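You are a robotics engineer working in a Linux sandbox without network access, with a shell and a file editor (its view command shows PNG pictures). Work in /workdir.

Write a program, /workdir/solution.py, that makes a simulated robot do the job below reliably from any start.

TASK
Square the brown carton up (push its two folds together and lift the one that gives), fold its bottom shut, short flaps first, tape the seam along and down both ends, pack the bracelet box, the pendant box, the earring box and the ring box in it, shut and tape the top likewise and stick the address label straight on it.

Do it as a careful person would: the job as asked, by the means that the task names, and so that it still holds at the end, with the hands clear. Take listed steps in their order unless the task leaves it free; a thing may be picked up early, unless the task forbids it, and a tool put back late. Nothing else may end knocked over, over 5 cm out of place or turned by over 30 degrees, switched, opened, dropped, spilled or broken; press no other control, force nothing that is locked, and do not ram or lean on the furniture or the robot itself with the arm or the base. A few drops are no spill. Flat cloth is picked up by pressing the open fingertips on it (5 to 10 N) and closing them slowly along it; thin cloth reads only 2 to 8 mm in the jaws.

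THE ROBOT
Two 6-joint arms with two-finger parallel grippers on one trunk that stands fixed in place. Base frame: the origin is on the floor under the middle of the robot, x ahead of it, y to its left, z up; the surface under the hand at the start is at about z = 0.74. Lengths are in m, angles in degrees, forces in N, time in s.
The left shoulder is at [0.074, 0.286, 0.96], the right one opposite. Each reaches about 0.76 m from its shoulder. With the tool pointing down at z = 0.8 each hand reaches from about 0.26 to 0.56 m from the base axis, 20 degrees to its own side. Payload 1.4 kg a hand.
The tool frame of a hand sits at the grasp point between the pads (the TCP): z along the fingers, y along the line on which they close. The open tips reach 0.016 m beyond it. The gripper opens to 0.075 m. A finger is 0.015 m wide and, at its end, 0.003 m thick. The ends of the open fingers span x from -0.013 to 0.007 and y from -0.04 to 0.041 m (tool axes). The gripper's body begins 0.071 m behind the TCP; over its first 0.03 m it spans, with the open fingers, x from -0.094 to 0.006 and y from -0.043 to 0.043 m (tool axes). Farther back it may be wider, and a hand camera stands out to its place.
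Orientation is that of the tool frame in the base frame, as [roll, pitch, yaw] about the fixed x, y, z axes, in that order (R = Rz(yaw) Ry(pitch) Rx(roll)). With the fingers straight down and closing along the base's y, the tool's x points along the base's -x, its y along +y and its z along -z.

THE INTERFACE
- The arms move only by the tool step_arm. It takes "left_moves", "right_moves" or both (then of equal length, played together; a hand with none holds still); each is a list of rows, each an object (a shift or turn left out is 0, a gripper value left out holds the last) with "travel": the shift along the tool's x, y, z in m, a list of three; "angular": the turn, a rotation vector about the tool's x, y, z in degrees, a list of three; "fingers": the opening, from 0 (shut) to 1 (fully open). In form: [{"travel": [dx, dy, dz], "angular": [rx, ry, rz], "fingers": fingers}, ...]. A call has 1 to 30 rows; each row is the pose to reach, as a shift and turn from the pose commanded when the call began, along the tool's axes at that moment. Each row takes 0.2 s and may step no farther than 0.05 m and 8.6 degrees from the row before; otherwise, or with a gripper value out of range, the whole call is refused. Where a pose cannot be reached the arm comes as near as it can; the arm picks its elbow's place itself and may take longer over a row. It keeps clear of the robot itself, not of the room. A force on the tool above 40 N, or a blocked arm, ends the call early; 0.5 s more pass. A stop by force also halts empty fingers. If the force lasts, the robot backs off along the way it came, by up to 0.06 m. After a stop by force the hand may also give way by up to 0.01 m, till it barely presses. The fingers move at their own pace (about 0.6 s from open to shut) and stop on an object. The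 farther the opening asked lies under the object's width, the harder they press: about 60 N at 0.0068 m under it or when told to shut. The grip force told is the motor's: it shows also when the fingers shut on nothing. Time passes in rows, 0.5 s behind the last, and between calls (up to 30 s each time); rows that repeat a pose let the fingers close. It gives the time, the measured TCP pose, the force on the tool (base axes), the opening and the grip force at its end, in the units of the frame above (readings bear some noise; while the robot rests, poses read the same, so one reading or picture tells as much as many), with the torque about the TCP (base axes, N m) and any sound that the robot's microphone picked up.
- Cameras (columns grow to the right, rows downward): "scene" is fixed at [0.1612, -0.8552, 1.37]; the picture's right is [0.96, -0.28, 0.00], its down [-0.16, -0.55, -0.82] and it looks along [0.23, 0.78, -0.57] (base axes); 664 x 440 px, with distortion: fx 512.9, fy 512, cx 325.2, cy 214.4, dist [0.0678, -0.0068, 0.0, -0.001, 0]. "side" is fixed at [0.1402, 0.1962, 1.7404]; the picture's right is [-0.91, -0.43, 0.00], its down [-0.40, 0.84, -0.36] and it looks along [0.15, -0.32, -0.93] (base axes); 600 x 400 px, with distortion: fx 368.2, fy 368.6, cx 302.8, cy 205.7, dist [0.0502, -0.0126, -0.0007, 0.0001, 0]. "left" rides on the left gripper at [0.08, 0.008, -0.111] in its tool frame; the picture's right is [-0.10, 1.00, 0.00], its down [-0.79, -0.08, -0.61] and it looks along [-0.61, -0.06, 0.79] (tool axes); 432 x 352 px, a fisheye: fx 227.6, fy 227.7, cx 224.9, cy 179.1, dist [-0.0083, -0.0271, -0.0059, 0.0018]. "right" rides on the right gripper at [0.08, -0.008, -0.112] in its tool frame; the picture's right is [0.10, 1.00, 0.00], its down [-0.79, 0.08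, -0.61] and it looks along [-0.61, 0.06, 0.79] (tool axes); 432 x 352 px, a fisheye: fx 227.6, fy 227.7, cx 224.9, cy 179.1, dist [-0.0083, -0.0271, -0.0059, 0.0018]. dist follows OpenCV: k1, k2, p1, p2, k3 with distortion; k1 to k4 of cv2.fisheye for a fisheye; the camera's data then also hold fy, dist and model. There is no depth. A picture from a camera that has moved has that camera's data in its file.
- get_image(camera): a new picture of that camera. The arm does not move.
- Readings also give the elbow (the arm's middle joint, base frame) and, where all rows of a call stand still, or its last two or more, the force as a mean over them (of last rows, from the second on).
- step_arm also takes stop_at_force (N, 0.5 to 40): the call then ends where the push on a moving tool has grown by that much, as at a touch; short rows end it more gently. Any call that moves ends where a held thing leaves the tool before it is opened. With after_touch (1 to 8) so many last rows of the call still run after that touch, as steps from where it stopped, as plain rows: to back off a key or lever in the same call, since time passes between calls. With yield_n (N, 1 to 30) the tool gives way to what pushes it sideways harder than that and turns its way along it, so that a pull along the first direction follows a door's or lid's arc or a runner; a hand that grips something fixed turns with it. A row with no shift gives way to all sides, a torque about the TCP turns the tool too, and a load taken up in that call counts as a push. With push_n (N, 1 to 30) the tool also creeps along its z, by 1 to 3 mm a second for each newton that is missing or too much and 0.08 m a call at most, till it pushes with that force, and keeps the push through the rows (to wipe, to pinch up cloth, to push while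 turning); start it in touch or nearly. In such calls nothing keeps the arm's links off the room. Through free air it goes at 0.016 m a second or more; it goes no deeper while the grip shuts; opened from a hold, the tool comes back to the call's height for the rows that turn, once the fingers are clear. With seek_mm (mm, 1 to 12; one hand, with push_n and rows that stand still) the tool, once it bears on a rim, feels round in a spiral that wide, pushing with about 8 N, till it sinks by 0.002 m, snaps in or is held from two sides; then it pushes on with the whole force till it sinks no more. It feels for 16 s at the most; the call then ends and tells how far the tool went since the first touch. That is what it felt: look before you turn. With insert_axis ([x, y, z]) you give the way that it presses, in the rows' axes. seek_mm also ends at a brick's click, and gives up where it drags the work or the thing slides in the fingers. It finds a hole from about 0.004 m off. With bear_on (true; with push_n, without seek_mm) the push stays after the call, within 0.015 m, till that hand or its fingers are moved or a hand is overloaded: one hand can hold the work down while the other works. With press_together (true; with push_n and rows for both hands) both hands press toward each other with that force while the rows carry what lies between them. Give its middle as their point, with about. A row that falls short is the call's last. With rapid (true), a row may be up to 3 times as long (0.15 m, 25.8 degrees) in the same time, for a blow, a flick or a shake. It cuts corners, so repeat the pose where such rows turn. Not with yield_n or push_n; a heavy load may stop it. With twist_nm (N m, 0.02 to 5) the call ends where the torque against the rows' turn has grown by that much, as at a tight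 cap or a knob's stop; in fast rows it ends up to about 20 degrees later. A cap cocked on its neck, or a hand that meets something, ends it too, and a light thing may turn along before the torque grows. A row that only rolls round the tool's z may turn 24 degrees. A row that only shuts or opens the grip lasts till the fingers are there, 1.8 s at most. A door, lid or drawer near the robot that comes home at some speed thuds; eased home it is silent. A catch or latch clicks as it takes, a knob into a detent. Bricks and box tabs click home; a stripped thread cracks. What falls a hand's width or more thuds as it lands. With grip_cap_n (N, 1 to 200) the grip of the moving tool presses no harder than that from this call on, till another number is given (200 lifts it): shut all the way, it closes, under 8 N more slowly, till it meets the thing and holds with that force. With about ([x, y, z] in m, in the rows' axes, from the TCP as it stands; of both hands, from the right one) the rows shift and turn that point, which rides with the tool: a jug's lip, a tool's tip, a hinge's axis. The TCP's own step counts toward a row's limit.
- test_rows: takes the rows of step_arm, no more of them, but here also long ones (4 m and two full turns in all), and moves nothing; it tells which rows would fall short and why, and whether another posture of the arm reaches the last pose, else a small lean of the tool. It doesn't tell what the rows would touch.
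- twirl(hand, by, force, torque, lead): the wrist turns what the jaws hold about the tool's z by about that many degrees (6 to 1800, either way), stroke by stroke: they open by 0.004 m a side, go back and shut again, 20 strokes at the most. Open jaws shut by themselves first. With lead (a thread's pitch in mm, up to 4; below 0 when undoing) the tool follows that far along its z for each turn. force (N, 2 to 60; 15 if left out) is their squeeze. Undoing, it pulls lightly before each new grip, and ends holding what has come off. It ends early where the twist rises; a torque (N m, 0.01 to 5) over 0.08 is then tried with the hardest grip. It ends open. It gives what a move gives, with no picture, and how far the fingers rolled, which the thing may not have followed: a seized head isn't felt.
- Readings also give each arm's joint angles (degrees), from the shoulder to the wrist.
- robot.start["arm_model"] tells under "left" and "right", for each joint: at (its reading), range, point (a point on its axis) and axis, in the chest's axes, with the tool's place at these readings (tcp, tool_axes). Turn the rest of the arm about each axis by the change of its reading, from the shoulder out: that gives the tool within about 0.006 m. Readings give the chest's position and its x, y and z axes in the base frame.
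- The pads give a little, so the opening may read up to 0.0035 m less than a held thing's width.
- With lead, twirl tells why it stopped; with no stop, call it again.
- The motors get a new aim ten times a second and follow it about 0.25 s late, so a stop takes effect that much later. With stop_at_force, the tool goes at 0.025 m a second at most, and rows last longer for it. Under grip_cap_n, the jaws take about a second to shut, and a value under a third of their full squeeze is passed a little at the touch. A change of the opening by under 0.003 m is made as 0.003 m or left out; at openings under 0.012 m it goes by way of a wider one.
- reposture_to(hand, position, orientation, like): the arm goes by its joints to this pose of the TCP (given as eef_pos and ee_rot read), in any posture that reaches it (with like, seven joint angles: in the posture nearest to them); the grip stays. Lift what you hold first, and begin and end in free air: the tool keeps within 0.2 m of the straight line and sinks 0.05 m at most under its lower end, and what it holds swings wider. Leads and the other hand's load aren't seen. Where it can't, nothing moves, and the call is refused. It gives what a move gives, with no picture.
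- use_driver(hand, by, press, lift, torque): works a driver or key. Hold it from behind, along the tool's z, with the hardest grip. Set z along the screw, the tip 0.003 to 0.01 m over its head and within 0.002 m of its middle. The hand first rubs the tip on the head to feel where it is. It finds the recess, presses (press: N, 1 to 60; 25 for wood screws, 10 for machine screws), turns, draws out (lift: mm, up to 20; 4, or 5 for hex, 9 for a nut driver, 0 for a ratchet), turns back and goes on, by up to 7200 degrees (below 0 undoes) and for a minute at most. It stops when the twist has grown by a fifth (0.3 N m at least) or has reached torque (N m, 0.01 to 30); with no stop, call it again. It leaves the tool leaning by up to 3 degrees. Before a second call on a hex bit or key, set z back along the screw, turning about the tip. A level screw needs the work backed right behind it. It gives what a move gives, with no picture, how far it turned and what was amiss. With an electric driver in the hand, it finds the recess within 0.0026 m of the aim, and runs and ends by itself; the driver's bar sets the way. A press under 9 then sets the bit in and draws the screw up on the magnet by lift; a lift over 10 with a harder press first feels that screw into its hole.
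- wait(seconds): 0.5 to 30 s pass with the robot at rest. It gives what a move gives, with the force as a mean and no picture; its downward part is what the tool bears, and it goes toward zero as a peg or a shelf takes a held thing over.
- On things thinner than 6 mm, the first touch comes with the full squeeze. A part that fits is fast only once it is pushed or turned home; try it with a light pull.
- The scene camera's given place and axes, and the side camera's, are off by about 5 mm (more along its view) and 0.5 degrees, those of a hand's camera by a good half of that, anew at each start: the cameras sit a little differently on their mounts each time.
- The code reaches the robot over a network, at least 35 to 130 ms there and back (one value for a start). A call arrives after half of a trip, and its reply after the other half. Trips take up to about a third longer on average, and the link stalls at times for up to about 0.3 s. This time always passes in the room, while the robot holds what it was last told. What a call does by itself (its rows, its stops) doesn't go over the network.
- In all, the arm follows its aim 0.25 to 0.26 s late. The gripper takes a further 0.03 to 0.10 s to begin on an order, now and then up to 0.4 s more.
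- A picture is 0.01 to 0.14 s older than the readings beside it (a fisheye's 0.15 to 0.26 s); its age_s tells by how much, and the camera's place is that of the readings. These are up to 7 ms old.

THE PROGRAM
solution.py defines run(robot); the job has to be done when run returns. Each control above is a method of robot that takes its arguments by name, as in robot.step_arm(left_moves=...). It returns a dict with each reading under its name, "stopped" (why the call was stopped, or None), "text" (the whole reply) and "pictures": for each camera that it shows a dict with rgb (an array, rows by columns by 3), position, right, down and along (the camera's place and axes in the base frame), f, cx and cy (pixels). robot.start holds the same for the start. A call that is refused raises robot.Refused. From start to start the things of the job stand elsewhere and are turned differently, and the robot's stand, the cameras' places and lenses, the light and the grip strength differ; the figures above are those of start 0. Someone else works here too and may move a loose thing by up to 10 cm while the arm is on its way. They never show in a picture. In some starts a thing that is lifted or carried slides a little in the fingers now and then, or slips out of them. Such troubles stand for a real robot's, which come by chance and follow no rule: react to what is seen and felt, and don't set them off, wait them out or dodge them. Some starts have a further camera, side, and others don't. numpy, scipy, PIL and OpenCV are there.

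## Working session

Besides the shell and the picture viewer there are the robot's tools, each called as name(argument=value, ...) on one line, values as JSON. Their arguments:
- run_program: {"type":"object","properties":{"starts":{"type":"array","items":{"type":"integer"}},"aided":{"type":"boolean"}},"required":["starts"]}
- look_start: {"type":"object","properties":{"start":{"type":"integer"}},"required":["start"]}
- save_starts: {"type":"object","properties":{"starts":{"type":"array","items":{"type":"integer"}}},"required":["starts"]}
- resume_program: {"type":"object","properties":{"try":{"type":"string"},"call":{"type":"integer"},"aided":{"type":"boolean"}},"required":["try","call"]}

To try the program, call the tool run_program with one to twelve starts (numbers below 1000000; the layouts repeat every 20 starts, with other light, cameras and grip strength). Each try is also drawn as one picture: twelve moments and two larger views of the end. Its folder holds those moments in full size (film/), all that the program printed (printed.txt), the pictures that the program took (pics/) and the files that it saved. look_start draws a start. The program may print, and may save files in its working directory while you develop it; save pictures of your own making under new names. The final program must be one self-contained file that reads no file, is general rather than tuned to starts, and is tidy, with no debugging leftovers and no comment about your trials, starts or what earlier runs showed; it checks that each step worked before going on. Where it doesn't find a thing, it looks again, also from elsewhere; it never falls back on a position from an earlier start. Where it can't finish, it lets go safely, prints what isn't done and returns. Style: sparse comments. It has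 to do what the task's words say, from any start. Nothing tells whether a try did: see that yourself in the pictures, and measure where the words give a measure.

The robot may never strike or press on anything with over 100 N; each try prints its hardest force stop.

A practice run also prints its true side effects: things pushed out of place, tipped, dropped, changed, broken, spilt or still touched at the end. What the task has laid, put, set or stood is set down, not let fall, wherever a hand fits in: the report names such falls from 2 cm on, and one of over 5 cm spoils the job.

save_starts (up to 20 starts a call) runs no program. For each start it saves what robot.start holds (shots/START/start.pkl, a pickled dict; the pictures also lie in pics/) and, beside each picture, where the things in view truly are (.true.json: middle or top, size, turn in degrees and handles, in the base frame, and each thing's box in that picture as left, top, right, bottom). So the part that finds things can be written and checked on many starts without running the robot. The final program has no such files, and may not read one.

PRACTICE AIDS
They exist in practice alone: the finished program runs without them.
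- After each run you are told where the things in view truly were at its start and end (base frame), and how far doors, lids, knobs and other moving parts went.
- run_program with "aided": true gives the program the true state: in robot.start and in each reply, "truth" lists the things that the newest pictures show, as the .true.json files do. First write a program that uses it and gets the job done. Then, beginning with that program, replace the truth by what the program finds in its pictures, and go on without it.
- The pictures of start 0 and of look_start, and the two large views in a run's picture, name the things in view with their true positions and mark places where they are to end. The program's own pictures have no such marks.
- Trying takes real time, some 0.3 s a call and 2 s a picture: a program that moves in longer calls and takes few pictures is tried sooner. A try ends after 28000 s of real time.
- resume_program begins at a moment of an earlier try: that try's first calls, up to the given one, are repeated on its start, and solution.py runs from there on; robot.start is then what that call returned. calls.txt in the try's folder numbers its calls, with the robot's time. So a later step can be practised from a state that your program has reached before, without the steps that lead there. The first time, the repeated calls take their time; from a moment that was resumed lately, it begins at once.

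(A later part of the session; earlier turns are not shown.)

```bash
cd /workdir; cat src/base.py src/arms.py
```

```text
import numpy as np
import cv2
from scipy.optimize import least_squares
from scipy.sparse.csgraph import dijkstra
from scipy.spatial.transform import Rotation as Rot

TABLE = 0.74
X, Y, Z = np.eye(3)
HANDS = ('left', 'right')
STIFFNESS = np.array([95.0, 95.0, 95.0, 29.0, 14.0, 13.0])
PLAY = np.array([0.15, 0.1, 0.0, 0.2, 0.3, 0.35])
DRAG = np.array([[0.5, 0.97, 0.87, 0.93, 0.9, 0.85], [0.45, 1.25, 1.17, 1.0, 0.87, 0.75]])


class Failed(Exception):
    pass


def vec(*a):
    return np.array(a, float)


def unit(v):
    return np.asarray(v, float) / np.linalg.norm(v)


def turn(axis, deg):
    return Rot.from_rotvec(unit(axis) * np.radians(deg)).as_matrix()


def rotvec(R):
    return Rot.from_matrix(R).as_rotvec(degrees=True)


def wrap(a, period=360.0):
    return (a + period / 2) % period - period / 2


def frame(R=np.eye(3), p=(0, 0, 0)):
    T = np.eye(4)
    T[:3, :3], T[:3, 3] = R, p
    return T


def inv(T):
    return frame(T[:3, :3].T, -T[:3, :3].T @ T[:3, 3])


def at(T, pts):
    return np.asarray(pts, float) @ T[:3, :3].T + T[:3, 3]


def shifted(T, d):
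    return frame(T[:3, :3], T[:3, 3] + d)


def tool(p, z, x):
    """Tool pose with the fingers along z and the camera side towards x."""
    z = unit(z)
    x = unit(np.asarray(x, float) - z * np.dot(x, z))
    return frame(np.column_stack([x, np.cross(z, x), z]), p)


def down(p, yaw=0.0):
    return tool(p, -Z, turn(Z, yaw) @ -X)


def blend(A, B, s):
    w = Rot.from_matrix(A[:3, :3].T @ B[:3, :3]).as_rotvec()
    return frame(A[:3, :3] @ Rot.from_rotvec(w * s).as_matrix(), A[:3, 3] + s * (B[:3, 3] - A[:3, 3]))


def apart(A, B):
    return np.linalg.norm(A[:3, 3] - B[:3, 3]), np.linalg.norm(rotvec(A[:3, :3].T @ B[:3, :3]))


class Kinematics:
    JOINTS = [0, 1, 3, 4, 5, 6]

    def __init__(self, model, chest):
        pick = lambda key: np.array(model[key], float)[self.JOINTS]
        self.q0, self.limits = pick('at'), pick('range')
        self.points = pick('point') + chest
        self.axes = np.array([unit(a) for a in pick('axis')])
        axes = Rot.from_matrix(np.array(model['tool_axes']).T).as_matrix()
        self.tcp = frame(axes, np.array(model['tcp']) + chest)
        self.cross = [np.cross(np.eye(3), a) for a in self.axes]
        level = vec(0, 0, 90, 0, 90, 0)
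        p, T = self.joint_places(level), self.forward(level)
        self.shoulder, self.upper, self.fore, self.neck = p[1] - p[0], p[2, 2] - p[1, 2], p[3] - p[2], p[4, 0] - p[3, 0]
        self.hand = (T[:3, 3] - p[3] - self.neck * X) @ T[:3, :3]

    def chain(self, q):
        T, links = np.eye(4), []
        for K, p, a in zip(self.cross, self.points, np.radians(q - self.q0)):
            R = np.eye(3) + np.sin(a) * K + (1 - np.cos(a)) * K @ K
            T = T @ frame(R, p - R @ p)
            links.append(T)
        return links

    def forward(self, q):
        return self.chain(q)[-1] @ self.tcp

    def joint_places(self, q):
        return np.array([at(L, p) for L, p in zip(self.chain(q), self.points)])

    def jacobian(self, q):
        links = self.chain(q)
        T = links[-1] @ self.tcp
        axes = np.array([L[:3, :3] @ a for L, a in zip(links, self.axes)])
        points = np.array([at(L, p) for L, p in zip(links, self.points)])
        return T, np.vstack([np.cross(axes, T[:3, 3] - points).T, axes.T])

    def posed(self, q):
        """Tool poses, and the places of shoulder, elbow, wrist bend and wrist, for joint angles of any leading shape."""
        q, side = np.radians(q)[..., None], self.axes[0, 2]
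        bearing, lean, yaw, roll = side * q[..., 0, :], q[..., 1, :], side * (np.pi / 2 - q[..., 4, :]), side * q[..., 5, :]
        fore = lean + q[..., 2, :] - np.pi / 2
        pitch = fore + q[..., 3, :]
        out = X * np.cos(bearing) + Y * np.sin(bearing)
        along = lambda t: out * np.cos(t) - Z * np.sin(t)
        over = lambda t: along(t - np.pi / 2)
        shoulder = self.points[0] + out * self.shoulder[0] + Z * self.shoulder[2]
        elbow = shoulder + self.upper * over(lean)
        bend = elbow + self.fore[0] * along(fore) + self.fore[2] * over(fore)
        wrist = bend + self.neck * along(pitch)
        z = along(pitch) * np.cos(yaw) + np.cross(Z, out) * np.sin(yaw)
        x = -over(pitch) * np.cos(roll) - np.cross(z, over(pitch)) * np.sin(roll)
        T = np.zeros(z.shape[:-1] + (4, 4))
        T[..., :3, :], T[..., 3, 3] = np.stack([x, np.cross(z, x), z, wrist + self.hand[0] * x + self.hand[2] * z], -1), 1
        links = [shoulder, elbow, bend - self.fore[0] * along(fore), bend, wrist, wrist + 0.05 * over(pitch)]
        return T, np.stack(links, -2)

    def solve(self, T, offset=0.0):
        """Joint angles for poses (any leading shape), and how many degrees are left to the nearest joint limit."""
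        x, z = T[..., :3, 0], T[..., :3, 2]
        wrist = T[..., :3, 3] - self.hand[0] * x - self.hand[2] * z - self.points[0]
        bearing = np.arctan2(wrist[..., 1], wrist[..., 0])
        c, s = np.cos(bearing), np.sin(bearing)
        out, across = c * z[..., 0] + s * z[..., 1], c * z[..., 1] - s * z[..., 0]
        pitch, yaw = np.arctan2(-z[..., 2], out), np.arcsin(np.clip(across, -1, 1))
        up = np.stack([c * np.sin(pitch), s * np.sin(pitch), np.cos(pitch)], -1)
        roll = np.arctan2((T[..., :3, 1] * up).sum(-1), -(x * up).sum(-1))
        r = np.hypot(wrist[..., 0], wrist[..., 1]) - self.neck * np.cos(pitch) - self.shoulder[0]
        h = wrist[..., 2] + self.neck * np.sin(pitch) - self.shoulder[2]
        a, b = self.upper, np.hypot(self.fore[0], self.fore[2])
        stretch = (r * r + h * h - a * a - b * b) / (2 * a * b)
        bend = np.arccos(np.clip(stretch, -1, 1))
        lean = np.arctan2(r, h) - np.arctan2(b * np.sin(bend), a + b * np.cos(bend))
        elbow = bend + np.arctan2(self.fore[2], self.fore[0])
        side = self.axes[0, 2]
        q = np.degrees(np.stack([side * bearing, lean, elbow, pitch - lean - elbow + np.pi / 2,
                                 np.pi / 2 - side * yaw, side * roll], -1))
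        room = np.minimum(q - offset - self.limits[:, 0], self.limits[:, 1] - q + offset).min(-1)
        return q, np.minimum(room, (0.96 - stretch) * 100)


class View:
    """One picture with its camera model; T is the camera's pose (right, down, along)."""

    def __init__(self, pic):
        self.rgb = np.ascontiguousarray(pic['rgb'])
        R = np.column_stack([pic['right'], pic['down'], pic['along']])
        self.T = frame(Rot.from_matrix(R).as_matrix(), pic['position'])
        self.f = vec(pic['f'], pic.get('fy', pic['f']))
        self.c = vec(pic['cx'], pic['cy'])
        self.dist = np.array(pic.get('dist', np.zeros(5)), float)
        self.fisheye = pic.get('model') == 'fisheye'

    def project(self, pts, T=None):
        p = at(inv(self.T if T is None else T), pts)
        k = self.dist
        if self.fisheye:
            r = np.maximum(np.hypot(p[..., 0], p[..., 1]), 1e-9)
            t = np.minimum(np.arctan2(r, p[..., 2]), 1.35)
            s = t * t
            xy = p[..., :2] * (t * (1 + s * (k[0] + s * (k[1] + s * (k[2] + s * k[3])))) / r)[..., None]
        else:
            x, y = (p[..., i] / np.maximum(p[..., 2], 1e-3) for i in (0, 1))
            s = np.minimum(x * x + y * y, 2.0)
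            g = 1 + s * (k[0] + s * (k[1] + s * k[4]))
            xy = np.stack([x * g + 2 * k[2] * x * y + k[3] * (s + 2 * x * x),
                           y * g + 2 * k[3] * x * y + k[2] * (s + 2 * y * y)], -1)
        return xy * self.f + self.c

    def rays(self, px):
        xy = ((np.asarray(px, float) - self.c) / self.f).reshape(-1, 1, 2)
        undo = cv2.fisheye.undistortPoints if self.fisheye else cv2.undistortPoints
        xy = undo(xy, np.eye(3), self.dist).reshape(-1, 2)
        d = np.column_stack([xy, np.ones(len(xy))]) @ self.T[:3, :3].T
        return d / np.linalg.norm(d, axis=1, keepdims=True)

    def on_level(self, px, z):
        d = self.rays(px)
        return self.T[:3, 3] + d * ((z - self.T[2, 3]) / d[:, 2:])

class Arms:
    """Moves the hands by true poses, making up for the joints' offsets, friction and softness."""

    def __init__(self, robot):
        self.robot, self.reply = robot, robot.start
        start = robot.start
        self.kin = {h: Kinematics(start['arm_model'][h], vec(*start['chest position'])) for h in HANDS}
        self.offset = {h: np.zeros(6) for h in HANDS}
        self.mount = {h: inv(self.read(h)) @ View(start['pictures'][h]).T for h in HANDS}
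        self.fixed = {c: View(p).T for c, p in start['pictures'].items() if c not in HANDS}
        self.given = {**self.mount, **self.fixed}
        self.drag = {h: DRAG.copy() for h in HANDS}
        self.heading = {h: np.zeros(6) for h in HANDS}
        self.load = dict.fromkeys(HANDS, (0.0, Z))
        self.sent, self.aim, self.push, self.trim = {}, {}, {}, {}
        for hand in HANDS:
            self.rest(hand)

    def rest(self, hand):
        self.sent[hand] = self.read(hand)
        self.aim[hand] = self.joints(hand)
        self.push[hand] = np.zeros(6)
        self.trim[hand] = np.zeros(6)

    def read(self, hand):
        R = Rot.from_euler('xyz', self.reply[hand + '_ee_rot'], degrees=True).as_matrix()
        return frame(R, self.reply[hand + '_eef_pos'])

    def motors(self, hand):
        return np.array(self.reply[hand + '_joint angles'])[Kinematics.JOINTS]

    def joints(self, hand):
        return self.motors(hand) + self.offset[hand] - PLAY * self.heading[hand]

    def pose(self, hand):
        return self.kin[hand].forward(self.joints(hand))

    def told(self, hand):
        return self.kin[hand].forward(self.aim[hand])

    def width(self, hand):
        return self.reply[hand + '_grip_width']

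    def force(self, hand):
        return vec(*self.reply[hand + '_ft_force'])

    def look(self, camera):
        view = View(self.robot.get_image(camera=camera)['pictures'][camera])
        view.name = camera
        view.T = self.pose(camera) @ self.mount[camera] if camera in HANDS else self.fixed[camera]
        view.hands = {h: (self.joints(h), self.width(h)) for h in HANDS}
        return view

    def wait(self, seconds=0.5):
        self.reply = self.robot.wait(seconds=seconds)

    def solve(self, hand, goal):
        return self.kin[hand].solve(goal, self.offset[hand])

    def commands(self, hand, path, push):
        """For each point of a joint path: the point, the joints' headings and the pose to ask of the motors."""
        kin, heading, reached, out = self.kin[hand], self.heading[hand], self.joints(hand), []
        for i, q in enumerate(path):
            moving = np.abs(q - reached) > 0.15
            heading, reached = np.where(moving, np.sign(q - reached), heading), np.where(moving, q, reached)
            self.trim[hand] = self.trim[hand] * np.exp(-np.abs(q - (path[i - 1] if i else self.aim[hand])).max() / 25)
            wrench = self.push[hand] + (push - self.push[hand]) * (i + 1) / len(path)
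            T, J = kin.jacobian(q)
            weight, centre = self.load[hand]
            wrench = wrench + weight * np.r_[Z, np.cross(T[:3, :3] @ centre, Z)]
            motor = q - self.offset[hand] + self.trim[hand] + np.degrees(J.T @ wrench / STIFFNESS)
            motor += heading * (PLAY + np.where(heading > 0, *self.drag[hand]))
            out.append((q, heading, kin.forward(np.clip(motor, kin.limits[:, 0] + 0.5, kin.limits[:, 1] - 0.5))))
        self.push[hand] = push
        return out

    def play(self, paths, fingers=None, push=None, **options):
        """Runs lists of joint angles, one a row; returns why the motion stopped, or None."""
        n = max(len(p) for p in paths.values())
        push = {h: np.r_[push[h], 0, 0, 0][:6] if push and h in push else self.push[h] for h in paths}
        plan = {h: self.commands(h, p + p[-1:] * (n - len(p)), push[h]) for h, p in paths.items()}
        rows, last = [], dict(self.sent)
        for i in range(n):
            parts = 1 + int(max(max(apart(last[h], plan[h][i][2]) / vec(0.048, 8.2)) for h in paths))
            rows += [{h: (*plan[h][i][:2], blend(last[h], plan[h][i][2], (k + 1) / parts)) for h in paths}
                     for k in range(parts)]
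            last = {h: plan[h][i][2] for h in paths}
        while rows:
            count = len(rows) if len(rows) <= 30 else min(30, len(rows) - 6)
            count = next((i for i in range(1, count) for h in paths if apart(self.sent[h], rows[i][h][2])[1] > 160), count)
            now, rows = rows[:count], rows[count:]
            moves = {}
            for hand in paths:
                steps = [inv(self.sent[hand]) @ row[hand][2] for row in now]
                moves[hand + '_moves'] = [{'travel': D[:3, 3].tolist(), 'angular': rotvec(D[:3, :3]).tolist()}
                                          for D in steps]
                if fingers and hand in fingers:
                    moves[hand + '_moves'][0]['fingers'] = float(np.clip(fingers[hand] / 0.075, 0, 1))
            self.reply = self.robot.step_arm(**moves, **options)
            for hand in paths:
                self.aim[hand], self.heading[hand], self.sent[hand] = now[-1][hand]
            stop = self.reply['stopped'] or next((k for k in self.reply if 'out of reach' in k), None)
            if stop:
                for hand in paths:
                    self.rest(hand)
                return stop
        return None

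    def learn(self, hand, rate=0.25):
        """Refines the joints' friction from where a move through free air has ended."""
        error = np.clip((self.aim[hand] - self.joints(hand)) * self.heading[hand], -0.6, 0.6)
        self.drag[hand] += rate * error * np.array([self.heading[hand] > 0, self.heading[hand] < 0])

    def correct(self, *hands):
        """Carries what the last move through free air fell short by into the following moves."""
        for hand in hands:
            self.trim[hand] = self.trim[hand] + 0.8 * np.clip(self.aim[hand] - self.joints(hand), -2, 2)

    def settle(self, *hands, within=0.003):
        """Brings hands in free air nearer to where they were told to be."""
        for _ in range(3):
            off = [h for h in hands if apart(self.pose(h), self.told(h))[0] > within]
            if off:
                self.correct(*off)
                self.play({h: [self.aim[h]] * 2 for h in off})

    def go(self, speed=0.2, spin=35.0, fingers=None, hold=0, **options):
        """Moves one or both hands through waypoints, side by side, at speed (m/s) and spin (deg/s)."""
        ways = {h: options.pop(h) for h in HANDS if h in options}
        ways = {h: [self.told(h)] + (list(w) if isinstance(w, list) else [w]) for h, w in ways.items()}
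        legs = max(len(w) for w in ways.values()) - 1
        ways = {h: w + w[-1:] * (legs + 1 - len(w)) for h, w in ways.items()}
        cost = [max(max(apart(w[i], w[i + 1]) / vec(speed, spin)) for w in ways.values()) / 0.2 + 1e-6
                for i in range(legs)]
        ends = np.r_[0, np.cumsum(cost)]
        marks = np.interp(np.linspace(0, ends[-1], int(np.ceil(ends[-1])) + 1)[1:], ends, np.arange(legs + 1))
        index = np.minimum(marks.astype(int), legs - 1)
        paths = {}
        for hand, w in ways.items():
            path, room = self.solve(hand, np.array([blend(w[i], w[i + 1], s - i) for i, s in zip(index, marks)]))
            if room.min() < 0:
                print('MISS', hand, round(room.min(), 1), np.round(path[room.argmin()]))
            paths[hand] = list(path) + [path[-1]] * hold
        if fingers is not None and not isinstance(fingers, dict):
            fingers = dict.fromkeys(ways, fingers)
        return self.play(paths, fingers, **options)

    def swing(self, rate=40.0, fingers=None, hold=0, **goals):
        """Moves straight in joint space to joint angles, or through a list of them."""
        paths = {}
        for hand, way in goals.items():
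            path = [self.aim[hand]]
            for q in way if isinstance(way, list) else [way]:
                n = 1 + int(np.abs((q - path[-1]) * vec(1.3, 1.3, 1, 1, 1, 0.8)).max() / rate / 0.2)
                path += list(np.linspace(path[-1], q, n + 1)[1:])
            paths[hand] = path[1:] + path[-1:] * hold
        if fingers is not None and not isinstance(fingers, dict):
            fingers = dict.fromkeys(goals, fingers)
        return self.play(paths, fingers)

    def grip(self, hand, opening, **options):
        return self.play({hand: [self.aim[hand]]}, {hand: opening}, **options)
```

```bash
cd /workdir; cat src/room.py src/carton.py src/turning.py
```

```text
def skin(pieces, step=0.02):
    """Points along the edges of convex pieces."""
    pts = []
    for piece in pieces:
        for i, p in enumerate(piece):
            for j in (i ^ 1, i ^ 2, i ^ 4):
                if i < j:
                    pts += list(np.linspace(p, piece[j], 2 + int(np.linalg.norm(piece[j] - p) / step)))
    pts = np.array(pts)
    return pts[np.unique(np.round(pts / (0.5 * step)), axis=0, return_index=True)[1]]


def solid(T, *size):
    return inv(T), vec(*size) / 2


def around(T, pts):
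    """The block in the axes of T that holds some points given in them."""
    return solid(T @ frame(p=(pts.min(0) + pts.max(0)) / 2), *np.ptp(pts, axis=0))


def gap_to(pts, solids):
    """Signed distance from points (any leading shape) to the nearest of some blocks."""
    gap = np.full(pts.shape[:-1], 1.0)
    for T, half in solids:
        d = np.abs(at(T, pts)) - half
        gap = np.minimum(gap, np.sqrt((np.maximum(d, 0) ** 2).sum(-1)) + np.minimum(d.max(-1), 0))
    return gap


def carried(T, pts):
    return pts @ np.swapaxes(T[..., :3, :3], -1, -2) + T[..., None, :3, 3]


PLATFORM = solid(frame(p=(-0.04, 0, 0.43)), 0.43, 1.0, 0.89)
TABLETOP = solid(frame(p=(0.6, 0, TABLE - 0.05)), 1.0, 2.0, 0.1)
SKINS = {w: skin(hand_shape(w)) for w in (0.0, 0.03, 0.055, 0.075)}
PARK = vec(-20, 0, 100, 72, 90, 0)


def hand_skin(opening, behind=-1.0):
    pts = SKINS[min(SKINS, key=lambda w: abs(w - opening))]
    return pts[pts[:, 2] < -behind]


def arm_balls(links):
    """Centres of balls, 0.04 in radius, along the forearm and round the wrist."""
    forearm = [links[..., 2, :] + s * (links[..., 3, :] - links[..., 2, :]) for s in (0, 0.25, 0.5, 0.75)]
    return np.concatenate([np.stack(forearm, -2), links[..., 3:, :]], -2)


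def other(hand):
    return HANDS[1 - HANDS.index(hand)]


class Room:
    """What is known to stand where, and ways for the arms between it."""

    def __init__(self, arms):
        self.arms, self.things = arms, {}
        self.held = {hand: np.zeros((0, 3)) for hand in HANDS}

    def solids(self, *skip):
        return [s for name, group in self.things.items() if name not in skip for s in group]

    def arm(self, hand, q=None, opening=None):
        """Blocks round an arm and what it holds."""
        T, links = self.arms.kin[hand].posed(self.arms.aim[hand] if q is None else q)
        pieces = hand_shape(self.arms.width(hand) if opening is None else opening)
        blocks = [around(T, p) for p in pieces + [self.held[hand]] if len(p)]
        for i, j in ((0, 1), (2, 3), (3, 4), (4, 5)):
            link = links[j] - links[i]
            blocks.append(solid(tool((links[i] + links[j]) / 2, link, Y + 0.3 * X), 0.07, 0.07, np.linalg.norm(link) + 0.07))
        return blocks

    def gaps(self, hand, q, opening, solids, work=(), behind=0.02):
        """Room (m) at joint angles: to limits, robot, solids, and, but for the fingertips, to table and work."""
        kin = self.arms.kin[hand]
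        T, links = kin.posed(q)
        motors = q - self.arms.offset[hand]
        slack = np.minimum(motors - kin.limits[:, 0], kin.limits[:, 1] - motors).min(-1)
        whole, rest = np.vstack([hand_skin(opening), self.held[hand]]), hand_skin(opening, behind)
        return np.min([slack / 250, gap_to(carried(T, whole), solids).min(-1),
                       gap_to(carried(kin.posed(motors)[0], hand_skin(opening)), [PLATFORM]).min(-1) + 0.005,
                       gap_to(carried(T, rest), [TABLETOP, *work]).min(-1),
                       gap_to(arm_balls(links), [TABLETOP, *solids, *work]).min(-1) - 0.04,
                       gap_to(arm_balls(links), [PLATFORM]).min(-1) - 0.025], axis=0)

    def ease(self, hand, T, opening, solids, work=(), behind=0.02):
        """As gaps, for poses; those out of reach are not looked into."""
        q, slack = self.arms.solve(hand, T)
        gap = slack / 250
        gap[slack > 0] = np.minimum(gap[slack > 0], self.gaps(hand, q[slack > 0], opening, solids, work, behind))
        return gap

    def route(self, hand, goal, opening, margin=0.035):
        """Joint angles to pass on a short way to goal that keeps off everything."""
        arms, start = self.arms, self.arms.aim[hand]
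        solids = self.solids() + self.arm(other(hand)) + [TABLETOP]
        ends = arms.kin[hand].posed(np.array([start, goal]))[0]
        moves = [(up * Z - back * T[:3, 2], T) for T in ends for up, back in ((0.05, 0), (0.12, 0), (0.2, 0), (0, 0.05), (0.06, 0.08))]
        near, slack = arms.solve(hand, np.array([shifted(T, d) for d, T in moves]))
        rng = np.random.default_rng(0)
        mix = rng.uniform(0, 1, (120, 1)) * (goal - start) + start + rng.normal(0, 1, (120, 6)) * (12, 14, 14, 20, 12, 12) - (0, 15, 0, 10, 0, 0)
        nodes = np.vstack([near[slack > 1], PARK, mix])
        nodes = np.vstack([start, goal, nodes[self.gaps(hand, nodes, opening, solids) > 0.01][:45]])
        weight = vec(1.3, 1.3, 1, 0.7, 0.7, 0.4)
        cost = np.linalg.norm((nodes[:, None] - nodes) * weight, axis=-1) + 8
        tight = np.minimum(self.gaps(hand, nodes[:2], opening, solids), margin) - 0.003
        known = {}
        for _ in range(250):
            before = dijkstra(cost, indices=1, return_predecessors=True)[1]
            way = [0]
            for _ in nodes:
                if way[-1] != 1:
                    way.append(before[way[-1]])
            fresh = [(i, j) for i, j in zip(way, way[1:]) if (min(i, j), max(i, j)) not in known]
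            if not fresh:
                break
            for i, j in fresh:
                q = np.linspace(nodes[i], nodes[j], 3 + int(cost[i, j] / 4))
                away = np.linalg.norm((q[:, None] - nodes[:2]) * weight, axis=-1)
                short = np.minimum(margin, (tight + away / 1500).min(1)) - self.gaps(hand, q, opening, solids)
                known[min(i, j), max(i, j)] = short.max()
                cost[i, j] = cost[j, i] = cost[i, j] + 20000 * max(short.max(), 0)
        worst = max(known.get((min(i, j), max(i, j)), 1.0) for i, j in zip(way, way[1:]))
        print('   route', hand, len(way), len(known), round(worst, 3), np.round(tight, 3))
        if worst > margin - 0.005:
            raise Failed(f'the {hand} arm finds no free way')
        return list(nodes[way[1:]])

    def travel(self, hand, goal, fingers=None, rate=45.0):
        """Takes an arm through free air to a pose or to joint angles."""
        arms = self.arms
        q = goal if goal.ndim == 1 else arms.solve(hand, goal)[0]
        opening = max(arms.width(hand), fingers or 0)
        stop = arms.swing(rate, fingers, **{hand: self.route(hand, q, opening)})
        if stop:
            raise Failed(f'the {hand} arm was stopped on its way: {stop}')

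    def park(self, *hands):
        for hand in hands or HANDS:
            if np.abs(self.arms.aim[hand] - PARK).max() > 3:
                self.travel(hand, PARK)
LONG, WIDE, FLAP, BOARD = 0.2, 0.14, 0.0715, 0.0035
WALLS = ('front', 'right', 'back', 'left')


def plates(skew=90.0, bottom=(0, 0, 0, 0), top=(0, 0, 0, 0)):
    """Pose and size of each wall and flap, seen from the front wall: x along it, y towards the top, z inwards."""
    out, corner = {}, vec(-LONG / 2, 0, BOARD)
    for i, name in enumerate(WALLS):
        length, half = ((LONG, 0.048), (WIDE, 0.044))[i % 2]
        R = turn(Y, -(skew * (i % 2) + 180 * (i // 2)))
        wall = frame(R, corner + R @ vec(length / 2, 0, -BOARD / 2))
        corner = corner + R[:, 0] * length
        out[name + ' wall'] = wall, vec(length, 2 * half, BOARD)
        for end, side, folds in (('bottom', -1, bottom), ('top', 1, top)):
            hinge = frame(turn(X, side * folds[i]), (0, side * half, 0))
            out[f'{name} {end} flap'] = wall @ hinge @ frame(p=(0, side * FLAP / 2, 0)), vec(length - 0.005, FLAP, BOARD)
    return out
HALF = vec(0.1035, 0.1195, 0.0735)
SHUT = 0.04975


def resting(R, xy, ends, lift=0.0):
    """Pose of the carton's middle when it is turned by R and its lowest edge is lift above the table."""
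    corners = block((-HALF[0], HALF[0]), ends, (-HALF[2], HALF[2])) @ R.T
    return frame(R, (*xy[:2], TABLE + lift - corners[:, 2].min()))


def rolled(U, degrees, edge):
    """U tipped away from the robot about an edge that runs along its x."""
    hinge = frame(p=(0, *edge))
    return U @ hinge @ frame(turn(X, -degrees)) @ inv(hinge)


def hull(U, ends):
    return [around(U, block((-HALF[0], HALF[0]), ends, (-HALF[2], HALF[2])))]


def stand_up(room, U, depth, place):
    """Takes the carton, which lies open towards -y of U, by its upper flap and stands it at place (x, y, yaw)."""
    arms = room.arms
    ends, edge = (-HALF[1], depth), (depth, -HALF[2])
    first = rolled(U, 15, edge)
    last = resting(turn(Z, place[2]) @ turn(X, -90), place, ends)
    way = [first] + [resting(T[:3, :3], T[:2, 3], ends, 0.016) for T in (blend(first, last, s) for s in np.linspace(0.12, 1, 8))]
    parts = {n: solid(frame(p=(0, 0, -HALF[2])) @ T, *size) for n, (T, size) in plates().items()}
    held = [parts.pop('back bottom flap'), parts.pop('back wall')]
    grips = np.array([tool((a, -0.104, 0.0717), turn(Z, yaw) @ Y, side * turn(Z, yaw) @ X)
                      for a in np.arange(-0.06, 0.061, 0.015) for yaw in range(-60, 61, 10) for side in (1, -1)])
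    free = np.minimum(gap_to(carried(grips, hand_skin(0.03)), parts.values()).min(-1),
                      gap_to(carried(grips, hand_skin(0.03, 0.049)), held).min(-1))
    grips, free = grips[free > 0.006], free[free > 0.006]
    poses = np.array([first] * 2 + way + [last, last]) @ grips[:, None]
    poses[:, :2, :3, 3] = (U @ grips)[:, None, :3, 3]
    poses[:, 0, :3, 3] += 0.06 * (U[:3, :3] @ -grips[:, :3, 2].T).T + 0.008 * Z
    poses[:, -1, :3, 3] += 0.05 * Z - 0.02 * poses[:, -1, :3, 2]
    scores = {hand: np.minimum(room.ease(hand, poses, 0.03, room.solids('carton')).min(1), 2.5 * free) for hand in HANDS}
    hand = max(HANDS, key=lambda h: scores[h].max())
    path = list(poses[scores[hand].argmax()])
    print('stand_up', hand, round(scores[hand].max(), 3), grips[scores[hand].argmax()][:3, 2:].T)
    room.things['carton'] = hull(U, ends)
    room.travel(hand, path[0], 0.03)
    arms.go(**{hand: path[0]}, hold=1)
    arms.correct(hand)
    arms.go(**{hand: path[1]}, speed=0.1); st(arms, 'in'); snap(arms, 'side'); carton_truth(arms)
    arms.go(**{hand: path[2]}, speed=0.06)
    arms.grip(hand, 0); st(arms, 'grip'); carton_truth(arms)
    arms.go(**{hand: path[3:-2]}, speed=0.12, spin=25, hold=1); st(arms, 'up'); carton_truth(arms)
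    arms.go(**{hand: path[-2]}, speed=0.03, hold=1); st(arms, 'down'); carton_truth(arms)
    arms.grip(hand, 0.03)
    arms.go(**{hand: path[-1]}, speed=0.1)
    room.things['carton'] = hull(last, ends)
    room.park(hand)
```

```bash
cd /workdir; cat src/folding.py src/taping.py src/dev.py src/x.py
```

```text
def sprung(angle):
    return 0.68 * (angle - 16.5)


def hinge(S, k, angle=0.0):
    """Frame of flap k (near, right, far, left) of the mouth S: x along its crease, z along the flap."""
    R = turn(Z, 90 * k)
    return S @ frame(R @ turn(X, -angle), R @ (vec(0, -0.10175, -0.004) if k % 2 else vec(0, -0.07175, 0)))


def flap(S, k, angle=0.0):
    return solid(hinge(S, k, angle) @ frame(p=(0, 0, FLAP / 2)), (LONG, WIDE)[k % 2] - 0.005, BOARD, FLAP)


def wall(S, k):
    return solid(hinge(S, k) @ frame(p=(0, 0, -0.08)), (LONG, WIDE)[k % 2], BOARD, 0.16)


def fingertip(S, p, z, x):
    T = S @ tool(p, z, x)
    return shifted(T, -0.016 * T[:3, 2])


def bend_plan(room, S, k, folds, most):
    """The best hand and poses to take flap k by its edge and turn it inwards; with the room that they leave."""
    reach = (LONG, WIDE)[k % 2] / 2 - 0.016
    grips = np.array([tool((s, 0, FLAP - 0.014), turn(Y, lean) @ -Z, side * turn(Y, lean) @ X)
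                      for s in np.linspace(-reach, reach, 9) for lean in range(-90, 91, 10) for side in (1, -1)
                      if (abs(lean) <= 50 if k % 2 else abs(lean) >= 80 and s * np.sign(lean) == reach)])
    angles = np.linspace(0, most, 5)
    poses = np.array([hinge(S, k, a) for a in np.r_[0, angles, sprung(most), sprung(most)]]) @ grips[:, None]
    poses[:, 0, :3, 3] += 0.05 * Z
    poses[:, -1, :3, 3] += 0.045 * hinge(S, k, sprung(most))[:3, 2]
    card = [flap(S, j, folds[j]) for j in range(4) if j != k] + [wall(S, j) for j in range(4)]
    free = np.minimum(gap_to(carried(poses, hand_skin(0.0)), card).min((-1, -2)),
                      gap_to(carried(hinge(S, k) @ grips, hand_skin(0.03, 0.049)), [flap(S, k)]).min(-1))
    poses, free = poses[free > -0.004], free[free > -0.004] + 0.004
    if not len(free):
        return -1.0, None, None
    scores = {hand: np.minimum(room.ease(hand, poses, 0.03, room.solids('carton')).min(1), 1.5 * free) for hand in HANDS}
    hand = max(HANDS, key=lambda h: scores[h].max())
    return scores[hand].max(), hand, list(poses[scores[hand].argmax()])


def bend(room, S, k, folds, most=52):
    arms = room.arms
    gap, hand, path = bend_plan(room, S, k, folds, most); print('bend', k, hand, gap)
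    room.travel(hand, path[0], 0.03)
    arms.go(**{hand: path[0]}, hold=1)
    arms.correct(hand)
    arms.go(**{hand: path[1]}, speed=0.1); st(arms, 'in', [hand])
    arms.grip(hand, 0); st(arms, 'grip', [hand]); carton_truth(arms)
    for T in path[2:6]:
        arms.go(**{hand: T}, speed=0.05, spin=20, hold=1, push={hand: -6 * Z}); st(arms, 'bend', [hand]); carton_truth(arms)
        if apart(arms.pose(hand), T)[0] > 0.03:
            break
    arms.go(**{hand: path[6]}, speed=0.05, spin=20, push={hand: 0 * Z}); carton_truth(arms)
    arms.grip(hand, 0.03)
    arms.go(**{hand: path[7]}, speed=0.1); snap(arms, 'side'); carton_truth(arms)


def push_plan(room, S, hand, k, angles, opening, beside):
    """Poses in which fingertips, coming down outside flap k, push it through angles; with the room that they leave."""
    if k % 2:
        styles = [(first / 20000 - abs(aside) / 3000, (first, last, last, 24), (aside, 0, 0, 0), 0)
                  for first in (5, 15, 25, 35) for last in (38, 44) for aside in (-16, -8, 0, 8, 16)]
    elif opening:
        styles = [(-abs(aside) / 3000, (first, last, last, last), (aside,) * 4, 0)
                  for first in (5, 20) for last in (38, 45) for aside in (-8, 0, 8)]
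    else:
        styles = [(-abs(aside) / 30000, (first, last, last, last), (aside,) * 4, roll) for first in (20, 35)
                  for last in (35, 45) for aside in range(-60, 61, 10) for roll in (-90, -45, 0, 45, 90)]
    corners = block((-0.006, 0.007), (-0.003, 0.003), (0.016,))
    paths = []
    for _, leans, asides, roll in styles:
        path = []
        for angle in angles:
            lean, aside = (np.interp(angle, (20, 80, 110, 150), a) for a in (leans, asides))
            R = hinge(S, k)[:3, :3] @ turn(Y, aside) @ turn(X, lean) @ turn(Z, roll)
            T, H = tool((0, 0, 0), R @ -Z, R @ -Y), hinge(S, k, angle)
            tips, touch = at(T, corners), at(H, (0, -BOARD / 2, np.interp(angle, (25, 90), (0.061, 0.047 if k % 2 else 0.054))))
            path.append(shifted(T, touch - tips[(tips @ H[:3, 1]).argmax()]))
        paths.append([shifted(path[0], 0.05 * Z)] + path)
    poses = np.array(paths)
    gaps = room.ease(hand, poses, opening, room.solids('carton') + beside).min(1)
    best = np.argmax(np.minimum(gaps, 0.02) + [style[0] for style in styles])
    print('   push', hand, k, np.array(styles[best][1:3])[:, [0, 2]].ravel(), styles[best][3], round(gaps[best], 3))
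    return gaps[best], list(poses[best])


def fold_pair(room, S, flaps, start, most, dwell):
    """Pushes two opposite flaps over at once, so that the carton stays between the hands."""
    arms = room.arms
    short = flaps[0] % 2
    flaps, openings = dict(zip(HANDS, flaps)), dict(zip(HANDS, (0.04, 0.04) if short else (0.0, 0.06)))
    angles = np.r_[start - 18, np.linspace(start + 4, most, int((most - start) / 10) + 1)]
    beside, paths = [flap(S, 0), flap(S, 2)] if short else [], {}
    for hand in HANDS[::-1]:
        gap, paths[hand] = push_plan(room, S, hand, flaps[hand], angles, openings[hand], beside)
        beside = beside + room.arm(hand, arms.solve(hand, paths[hand][-1])[0], openings[hand])
    for hand in HANDS:
        room.travel(hand, paths[hand][0], openings[hand])
    arms.go(**{h: p[1] for h, p in paths.items()}, speed=0.1, hold=1)
    arms.settle(*HANDS); st(arms, 'beside'); carton_truth(arms)
    force, i = dict.fromkeys(HANDS, vec(0, 2 if short else 4, 0)), 1
    for _ in range(2 * len(angles) + 6):
        axes = {h: hinge(S, flaps[h], angles[i] - 5)[:3, :3] for h in HANDS}
        arms.go(**{h: paths[h][i + 1] for h in HANDS}, speed=0.04, push={h: axes[h] @ force[h] for h in HANDS})
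        lag = {h: (paths[h][i + 1] - arms.pose(h))[:3, 3] @ axes[h] for h in HANDS}
        print('   ', round(angles[i]), [np.round(force[h], 1) for h in HANDS], [np.round(lag[h] * 1000) for h in HANDS]); carton_truth(arms)
        force = {h: np.clip(force[h] + lag[h] * (80, 200, 150), (-2, 0, -3), (2, 16, 5)) for h in HANDS}
        i += lag['left'][1] + lag['right'][1] < 0.016
        if i == len(angles):
            break
    snap(arms)
    arms.wait(dwell); carton_truth(arms)
    back = np.flatnonzero(angles > sprung(most) - 12)[::-1] + 1
    arms.go(**{h: [paths[h][j] for j in back] for h in HANDS}, speed=0.05, push=dict.fromkeys(HANDS, 0 * Z))
    arms.go(**{h: shifted(paths[h][back[-1]], 0.05 * Z) for h in HANDS}, speed=0.1); snap(arms, 'side'); carton_truth(arms)


def slide_plan(room, S, folds, goal):
    """The best hand and poses to take an upright long flap from above and slide the carton to goal."""
    best = -1.0, None, None
    for k in (0, 2):
        grips = np.array([tool((s, 0, FLAP - 0.014), turn(Y, lean) @ -Z, side * turn(Y, lean) @ X)
                          for s in (-0.04, 0, 0.04) for lean in range(-50, 51, 10) for side in (1, -1)])
        poses = np.array([hinge(blend(S, goal, s), k) for s in (0, 0, 0.25, 0.5, 0.75, 1, 1)]) @ grips[:, None]
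        poses[:, (0, -1), :3, 3] += 0.05 * Z
        free = gap_to(carried(hinge(S, k) @ grips, hand_skin(0.03, 0.049)), [flap(S, k)]).min(-1)
        for hand in HANDS:
            scores = np.minimum(room.ease(hand, poses, 0.03, room.solids('carton')).min(1), 3 * free)
            best = max(best, (scores.max(), hand, list(poses[scores.argmax()])), key=lambda b: b[0])
    return best


def slide(room, S, folds, goal):
    arms = room.arms
    gap, hand, path = slide_plan(room, S, folds, goal); print('slide', hand, gap)
    room.travel(hand, path[0], 0.03)
    arms.go(**{hand: path[0]}, hold=1)
    arms.correct(hand)
    arms.go(**{hand: path[1]}, speed=0.1)
    arms.grip(hand, 0); st(arms, 'grip', [hand]); carton_truth(arms)
    arms.go(**{hand: path[2:-1]}, speed=0.06, spin=20, hold=1); st(arms, 'slid', [hand]); carton_truth(arms)
    arms.grip(hand, 0.03)
    arms.go(**{hand: path[-1]}, speed=0.1); carton_truth(arms)
ROLLER = vec(0.141, -0.05, 0)
G = tool((-0.05, -0.018, -0.002), turn(Y, -18) @ -Z, X)
GUN = np.vstack([skin([block((-0.153, -0.033), (-0.027, -0.009), (-0.015, 0.015))]),
                 skin([block((0.128, 0.154), (-0.063, -0.02), (-0.029, 0.029))]),
                 [(0.033 + 0.055 * np.cos(t), 0.0075 + 0.055 * np.sin(t), z) for t in np.radians(np.arange(0, 360, 20)) for z in (-0.029, 0, 0.029)]])


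def gun_pose(c, s, p, gam):
    g = np.radians(gam)
    x, y = s * np.cos(g) + Z * np.sin(g), s * np.sin(g) - Z * np.cos(g)
    R = np.column_stack([x, y, np.cross(x, y)])
    return frame(R, c + s * p[0] + Z * p[1] - R @ ROLLER)


def roller_pose(S, x, z, gam):
    return gun_pose(S[:3, 3], -S[:3, 0], (-x, z), gam) @ G


def pressing(T, force):
    """The wrench at the TCP that gives a force at the roller."""
    return np.r_[force, np.cross(at(T @ inv(G), ROLLER) - T[:3, 3], force)]


def straddle(S, x, z, lean):
    return fingertip(S, (x, 0, z), turn(Y, -lean) @ -Z, -X)

import pickle as _pk
np.set_printoptions(precision=4, suppress=True, linewidth=200)
CAM = {'right': frame(np.array([[0.10, 1.0, 0.0], [-0.79, 0.08, -0.61], [-0.61, 0.06, 0.79]]).T, (0.08, -0.008, -0.112)),
       'left': frame(np.array([[-0.10, 1.0, 0.0], [-0.79, -0.08, -0.61], [-0.61, -0.06, 0.79]]).T, (0.08, 0.008, -0.111))}
for _h in CAM: CAM[_h][:3, :3] = Rot.from_matrix(CAM[_h][:3, :3]).as_matrix()


def truth(A):
    return {t['name'].replace('brown carton ', ''): t for t in A.reply.get('truth', [])}


def st(A, tag='', hands=HANDS):
    s = f"[{A.reply['time']:.1f}] {tag} stop={A.reply['stopped']}"
    for h in hands:
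        d = A.pose(h)[:3, 3] - A.told(h)[:3, 3]
        s += f" | {h[0]} p{np.round(A.pose(h)[:3,3],3)} lag{np.round(d*1000).astype(int)} {apart(A.pose(h),A.told(h))[1]:.1f}d F{np.round(A.force(h)).astype(int)} w{A.width(h)*1000:.1f}"
    for k in A.reply:
        if 'sound' in k or 'hear' in k or 'micro' in k: s += f" {k}:{A.reply[k]}"
    print(s)


def look_pose(hand, target, dist, direction, up):
    """tool pose whose camera looks at target along direction"""
    a = unit(direction); d = unit(-np.asarray(up, float) + a * np.dot(up, a))
    return frame(np.column_stack([np.cross(d, a), d, a]), np.asarray(target) - a * dist) @ inv(CAM[hand])


def watchdog(seconds):
    import faulthandler
    faulthandler.dump_traceback_later(seconds, exit=True)


class Counted:
    def __init__(self, robot, calls=0):
        self._r, self.calls, self.start, self.Refused = robot, calls, robot.start, robot.Refused
    def __getattr__(self, name):
        f = getattr(self._r, name)
        def g(**kw):
            self.calls += 1
            r = f(**kw)
            if name != 'get_image':
                odd = [l for l in r['text'].split('\n') if not l.startswith(('time', 'left_', 'right_', 'chest', 'left joints', 'right joints', 'truth')) and l.strip()]
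                if odd: print('   TEXT', self.calls, ' / '.join(odd)[:400])
            return r
        return g


def checkpoint(A, name, **extra):
    A.wait(0.5)
    d = {k: v for k, v in A.__dict__.items() if k not in ('robot', 'kin')}
    d['kin'] = {h: k.__dict__ for h, k in A.kin.items()}
    _pk.dump((d, extra, A.robot.calls), open(f'ck_{name}.pkl', 'wb'))
    print('CHECKPOINT', name, 'call', A.robot.calls)


def restore(robot, run, name):
    import glob
    d, extra, calls = _pk.load(open(glob.glob(f'/workdir/runs/{run}*/ck_{name}.pkl')[0], 'rb'))
    A = Arms.__new__(Arms); A.__dict__.update(d); A.robot = Counted(robot, calls)
    A.kin = {}
    A.__dict__.setdefault('push', {h: np.zeros(6) for h in HANDS})
    A.__dict__.setdefault('trim', {h: np.zeros(6) for h in HANDS})
    A.__dict__.setdefault('load', dict.fromkeys(HANDS, (0.0, Z)))
    A.__dict__.setdefault('drag', {h: DRAG.copy() for h in HANDS})
    s0 = _pk.load(open('/workdir/shots/0/start.pkl', 'rb'))
    for h, k in d['kin'].items():
        A.kin[h] = Kinematics(s0['arm_model'][h], vec(0, 0, 0.96))
        if 'neck' in k: A.kin[h].__dict__.update(k)
    return A, extra


def angles(A):
    T = truth(A)
    s = ' '.join(f"{''.join(w[0] if w != 'back' else 'k' for w in n.split())}={t['now']:.0f}" for n, t in sorted(T.items()) if 'now' in t)
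    c = T.get('brown carton')
    print('   ', s, '' if c is None else (c['centre'], c['yaw'], c['tilt']))


_LOG = open('log.txt', 'a', buffering=1) if '/runs/' in __import__('os').getcwd() else None
def print(*a, **k):
    __import__('builtins').print(*a, **k, file=_LOG)


def flat_truth(A):
    T=truth(A); c=vec(*T['inside']['top']); yaw=T['inside']['yaw']
    c=c+turn(Z,yaw)@Y*0.042
    return on_table(c[0],c[1],yaw)


def tip(F, p, z, x):
    T = F @ tool(p, z, x)
    return shifted(T, -0.016 * T[:3, 2])


def snap(A, *cams):
    for c in cams or ('scene', 'side'):
        A.look(c)




def gun_truth(A):
    t = truth(A).get('red tape gun')
    print('    gun', None if t is None else {k: v for k, v in t.items() if k not in ('name', 'box')})


def carton_truth(A, show=True):
    T = truth(A)
    skew = T['right wall']['now'] if 'right wall' in T else T['left wall']['now'] if 'left wall' in T else 180 - T['back wall']['now']
    f = {e: [T.get(f'{w} {e} flap', {}).get('now', np.nan) for w in WALLS] for e in ('bottom', 'top')}
    M = plates(skew, np.nan_to_num(f['bottom']), np.nan_to_num(f['top'])); M['brown carton'] = M['front wall']
    names = [n for n in M if n in T]
    a = np.array([M[n][0][:3, 3] for n in names]); b = np.array([T[n]['centre'] for n in names])
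    R = Rot.align_vectors(b - b.mean(0), a - a.mean(0))[0].as_matrix()
    F = frame(R, b.mean(0) - R @ a.mean(0)); err = np.abs(at(F, a) - b).max()
    F = getattr(A, 'M', np.eye(4)) @ F
    if show: print(f"    carton c{np.round(at(F,(0,0,0.0735)),3)} rpy{np.round(Rot.from_matrix(F[:3,:3]).as_euler('xyz',degrees=True),1)} skew {skew:.0f} bot{f['bottom']} top{f['top']} n{len(names)} err{err*1000:.1f}")
    return F, skew


def centre_truth(A, show=True):
    F, t = carton_truth(A, show)
    return F @ frame(p=(0.07 * np.cos(np.radians(t)), 0, 0.0035 + 0.07 * np.sin(np.radians(t))))


def stand_truth(A, height):
    K = centre_truth(A); yaw = wrap(yaw_of(K) + 90, 180) - 90
    return frame(turn(Z, yaw), (*K[:2, 3], TABLE + height))
def run(robot):
    watchdog(900)
    A,e=restore(robot,'052_start17','slid'); room=Room(A); S=e['S']
    room.things['carton']=[solid(S@frame(p=(0,0,-0.048)),0.207,0.147,0.24)]
    fold_pair(room,S,(2,0),0,88,5)
    room.things['carton']=hull(centre_truth(A),(-0.12,0.1))
    room.park(); snap(A,'side'); S=stand_truth(A,0.1675)
    checkpoint(A,'long',S=S)
```

```bash
cd /workdir; cat lib.py; cat src/y.py; sed -n '/^def run/,$p' runs/046_start17/solution.py; sed -n '/^def run/,$p' runs/050_start17/solution.py
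```

```text
import pickle, json, glob, os, sys
for _p in ('base','arms','vision','room','carton','dev'): exec(open(f'/workdir/src/{_p}.py').read())
def start(i): return pickle.load(open(f'/workdir/shots/{i}/start.pkl','rb'))
def loadview(f):
    d=json.load(open(f[:-4]+'.json')); d['rgb']=cv2.imread(f)[:,:,::-1]; return View(d)
_s=start(0)
KIN={h:Kinematics(_s['arm_model'][h],vec(0,0,0.96)) for h in HANDS}
def ik(h,T): return KIN[h].solve(T)
import builtins; P=builtins.print
def ortho(v,F,xr,yr,res=0.0005):
    xs=np.arange(xr[0],xr[1],res); ys=np.arange(yr[1],yr[0],-res)
    g=np.stack(np.meshgrid(xs,ys),-1); g=np.concatenate([g,g[...,:1]*0],-1)
    px=v.project(at(F,g)).astype(np.float32)
    im=cv2.remap(v.rgb[:,:,::-1].copy(),px[...,0],px[...,1],cv2.INTER_CUBIC)
    return np.clip((im/max(np.percentile(im,97),1)*0.92)**0.7*255,0,255).astype(np.uint8)
def grid(im,xr,yr,res=0.0005,step=0.02):
    o=im.copy()
    for x in np.arange(np.ceil(xr[0]/step)*step,xr[1],step):
        c=int(round((x-xr[0])/res)); cv2.line(o,(c,0),(c,im.shape[0]),(255,255,0),1); cv2.putText(im,f'{x*100:.0f}',(c+2,12),0,0.4,(0,255,255)); cv2.putText(o,f'{x*100:.0f}',(c+2,12),0,0.4,(0,255,255))
    for y in np.arange(np.ceil(yr[0]/step)*step,yr[1],step):
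        r=int(round((yr[1]-y)/res)); cv2.line(o,(0,r),(im.shape[1],r),(255,255,0),1); cv2.putText(im,f'{y*100:.0f}',(2,r-2),0,0.4,(0,255,255)); cv2.putText(o,f'{y*100:.0f}',(2,r-2),0,0.4,(0,255,255))
    return cv2.addWeighted(im,0.75,o,0.25,0)
def tile(ims,cols,name='a'):
    H=max(i.shape[0] for i in ims);W=max(i.shape[1] for i in ims)
    ims=[np.pad(i,((0,H-i.shape[0]),(0,W-i.shape[1]),(0,0))) for i in ims]
    while len(ims)%cols: ims.append(ims[0]*0)
    cv2.imwrite(f'/workdir/v/{name}.png',np.vstack([np.hstack(ims[r:r+cols]) for r in range(0,len(ims),cols)]))
def things(i):
    T={}
    for f in glob.glob(f'/workdir/shots/{i}/pics/*.true.json'):
        for t in json.load(open(f))['things']: T[t['name'].replace('brown carton ','')]=t
    return T
import re
def run(robot):
    watchdog(300)
    A,e=restore(robot,'005_start8','cal'); F=e['F']
    A.go(left=down((0.33,0.05,0.92),-45),fingers=0)
    def probe(T,d):
        cur=A.sent['left']; poses=[shifted(T,Z*0.1)]+[shifted(T,vec(*d)*0.005*i) for i in range(29)]
        rows=[{'travel':(inv(cur)@P)[:3,3].tolist(),'angular':rotvec((inv(cur)@P)[:3,:3]).tolist()} for P in poses]
        r=robot.test_rows(left_moves=rows); t=r['text'].replace('\n',' / ')
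        m=re.search(r'[Rr]ows? (\d+)',t)
        if not m: print('   none',t[:200]); return
        P=poses[int(m.group(1))-1]; pts=at(P,HAND0); low=pts[pts[:,2]<0.88]
        print('   tcp',P[:3,3].round(3),'minx low',low[low[:,0].argmin()].round(3) if len(low) else None,'minx',pts[pts[:,0].argmin()].round(3),t[:130])
    for z,x in [((0,0,-1),(-1,0,0)),((0,0,-1),(0,1,0)),((0,0,-1),(0.7,0.7,0)),((0.4,-0.3,-1),(0.15,1,0)),((0.4,0,-1),(0,1,0)),((1,0,-1),(-1,0,0)),((1,0,-1),(0,1,0)),((0,-1,-1),(0,1,0)),((0,-1,-0.3),(0,0,1))]:
        print(z,x)
        probe(tool((0.32,0.0,0.77),z,x),(-1,0,0))
    print('top')
    probe(tool((0.14,0.0,0.96),(0,0,-1),(0,1,0)),(0,0,-1))
HAND0=np.vstack(hand_shape(0))
def run(robot):
    watchdog(900)
    A,e=restore(robot,'042_start17','short'); snap(A,'side'); room=Room(A)
    room.things['carton']=hull(centre_truth(A),(-0.12,0.12))
    bend(room,stand_truth(A,0.1675),0,[0,90,0,90],80)
    bend(room,stand_truth(A,0.1675),2,[42,90,0,90],80)
    room.park(); snap(A,'side'); S=stand_truth(A,0.1675)
    checkpoint(A,'long',S=S)
    gun=A.M@frame(turn(Z,21),(0.509,-0.485,0.769)); print(gun[:3,3])
    gun=gun@frame(p=(-0.05,-0.018,0))@frame(turn(Z,10))@frame(p=(0.05,0.018,0))
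    T=gun@G; above=shifted(T,-T[:3,2]*0.1)
    room.travel('right',shifted(above,Z*0.04),0.06)
    A.go(right=[above,T],speed=0.1,hold=1); st(A,'at')
    A.grip('right',0); st(A,'grip'); gun_truth(A)
    A.load['right']=(6.5,at(inv(G),(0.03,0,0))); room.held['right']=at(inv(G),GUN)
    A.go(right=shifted(T,Z*0.12),speed=0.08,hold=1); st(A,'lift')
    room.travel('right',roller_pose(S,0.17,-0.03,-70),rate=25); st(A,'up')
    room.travel('left',straddle(S,-0.03,0.095,35),0.075)
    A.go(left=straddle(S,-0.03,0.08,35),hold=1); A.correct('left'); st(A,'over'); snap(A,'side')
    for z,w,f in ((0.04,0.075,0),(0.025,0.05,5),(0.002,0.03,10),(0.002,0.03,15),(0.002,0.03,20)):
        A.go(left=straddle(S,-0.03,z,35),speed=0.05,hold=1,fingers=w,push=dict(left=-Z*f)); st(A,'press'); carton_truth(A)
    snap(A); S=stand_truth(A,0.1675); gun_truth(A); print(A.pose('right')@inv(G))
    checkpoint(A,'ready',S=S)

def run(robot):
    watchdog(900)
    A,e=restore(robot,'046_start17','ready'); S=e['S']; room=Room(A)
    off=np.zeros(3)
    def step(tag,x,z,gam,F=(0,0),speed=0.04,hold=0,gain=(0,0.5,0)):
        T=shifted(roller_pose(S,x,z,gam),S[:3,:3]@off)
        A.go(right=T,speed=speed,spin=20,hold=hold,push=dict(right=pressing(T,S[:3,:3]@vec(F[0],0,F[1]))))
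        g=inv(S)@A.pose('right')@inv(G)
        r=at(g,ROLLER); print(tag,x,z,gam,'roller',np.round(r*1000,1),'axis',np.round(np.degrees(g[[0,2],2]),1),'off',np.round(off*1000),'F',np.round(S[:3,:3].T@A.force('right')),A.reply['stopped'])
        off[:]=np.clip(off+np.array(gain)*(vec(x,0,z)-r),-0.025,0.025)
    A.go(left=A.told('left'),push=dict(left=-20*Z))
    step('near',0.135,-0.055,-65,hold=2); A.correct('right')
    step('touch',0.116,-0.055,-65,(-8,0),hold=3)
    for z in (-0.04,-0.02,-0.003): step('up',0.116,z,-65,(-8,0),0.025)
    step('edge',0.116,0.002,-65,(-3,0),0.02)
    step('edge',0.114,0.012,-68,(-2,0),0.02)
    step('top',0.095,0.014,-72,(-2,-2),0.02)
    step('top',0.085,0.014,-76,(-3,-7),0.02)
    step('top',0.07,0.014,-82,(-3,-12),0.02,gain=(0.4,0.5,0)); snap(A,'scene')
    step('top',0.06,0.014,-85,(-3,-12),0.02,gain=(0.4,0.5,0))
    A.go(left=[straddle(S,-0.04,0.04,35),straddle(S,-0.16,0.1,45)],push=dict(left=0*Z)); carton_truth(A)
    room.held['right']=at(inv(G),GUN); room.things['carton']=hull(centre_truth(A),(-0.12,0.05)); room.park('left')
    S=stand_truth(A,0.1675)
    checkpoint(A,'top',S=S,off=off)
    for x in np.arange(0.045,-0.091,-0.015):
        step('top',round(x,3),0.014,round(np.interp(x,(-0.09,0.06),(-140,-85))),(-3,-12),0.03,gain=(0.4,0.5,0))
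    snap(A,'scene'); carton_truth(A)
    checkpoint(A,'end',S=S,off=off)
```

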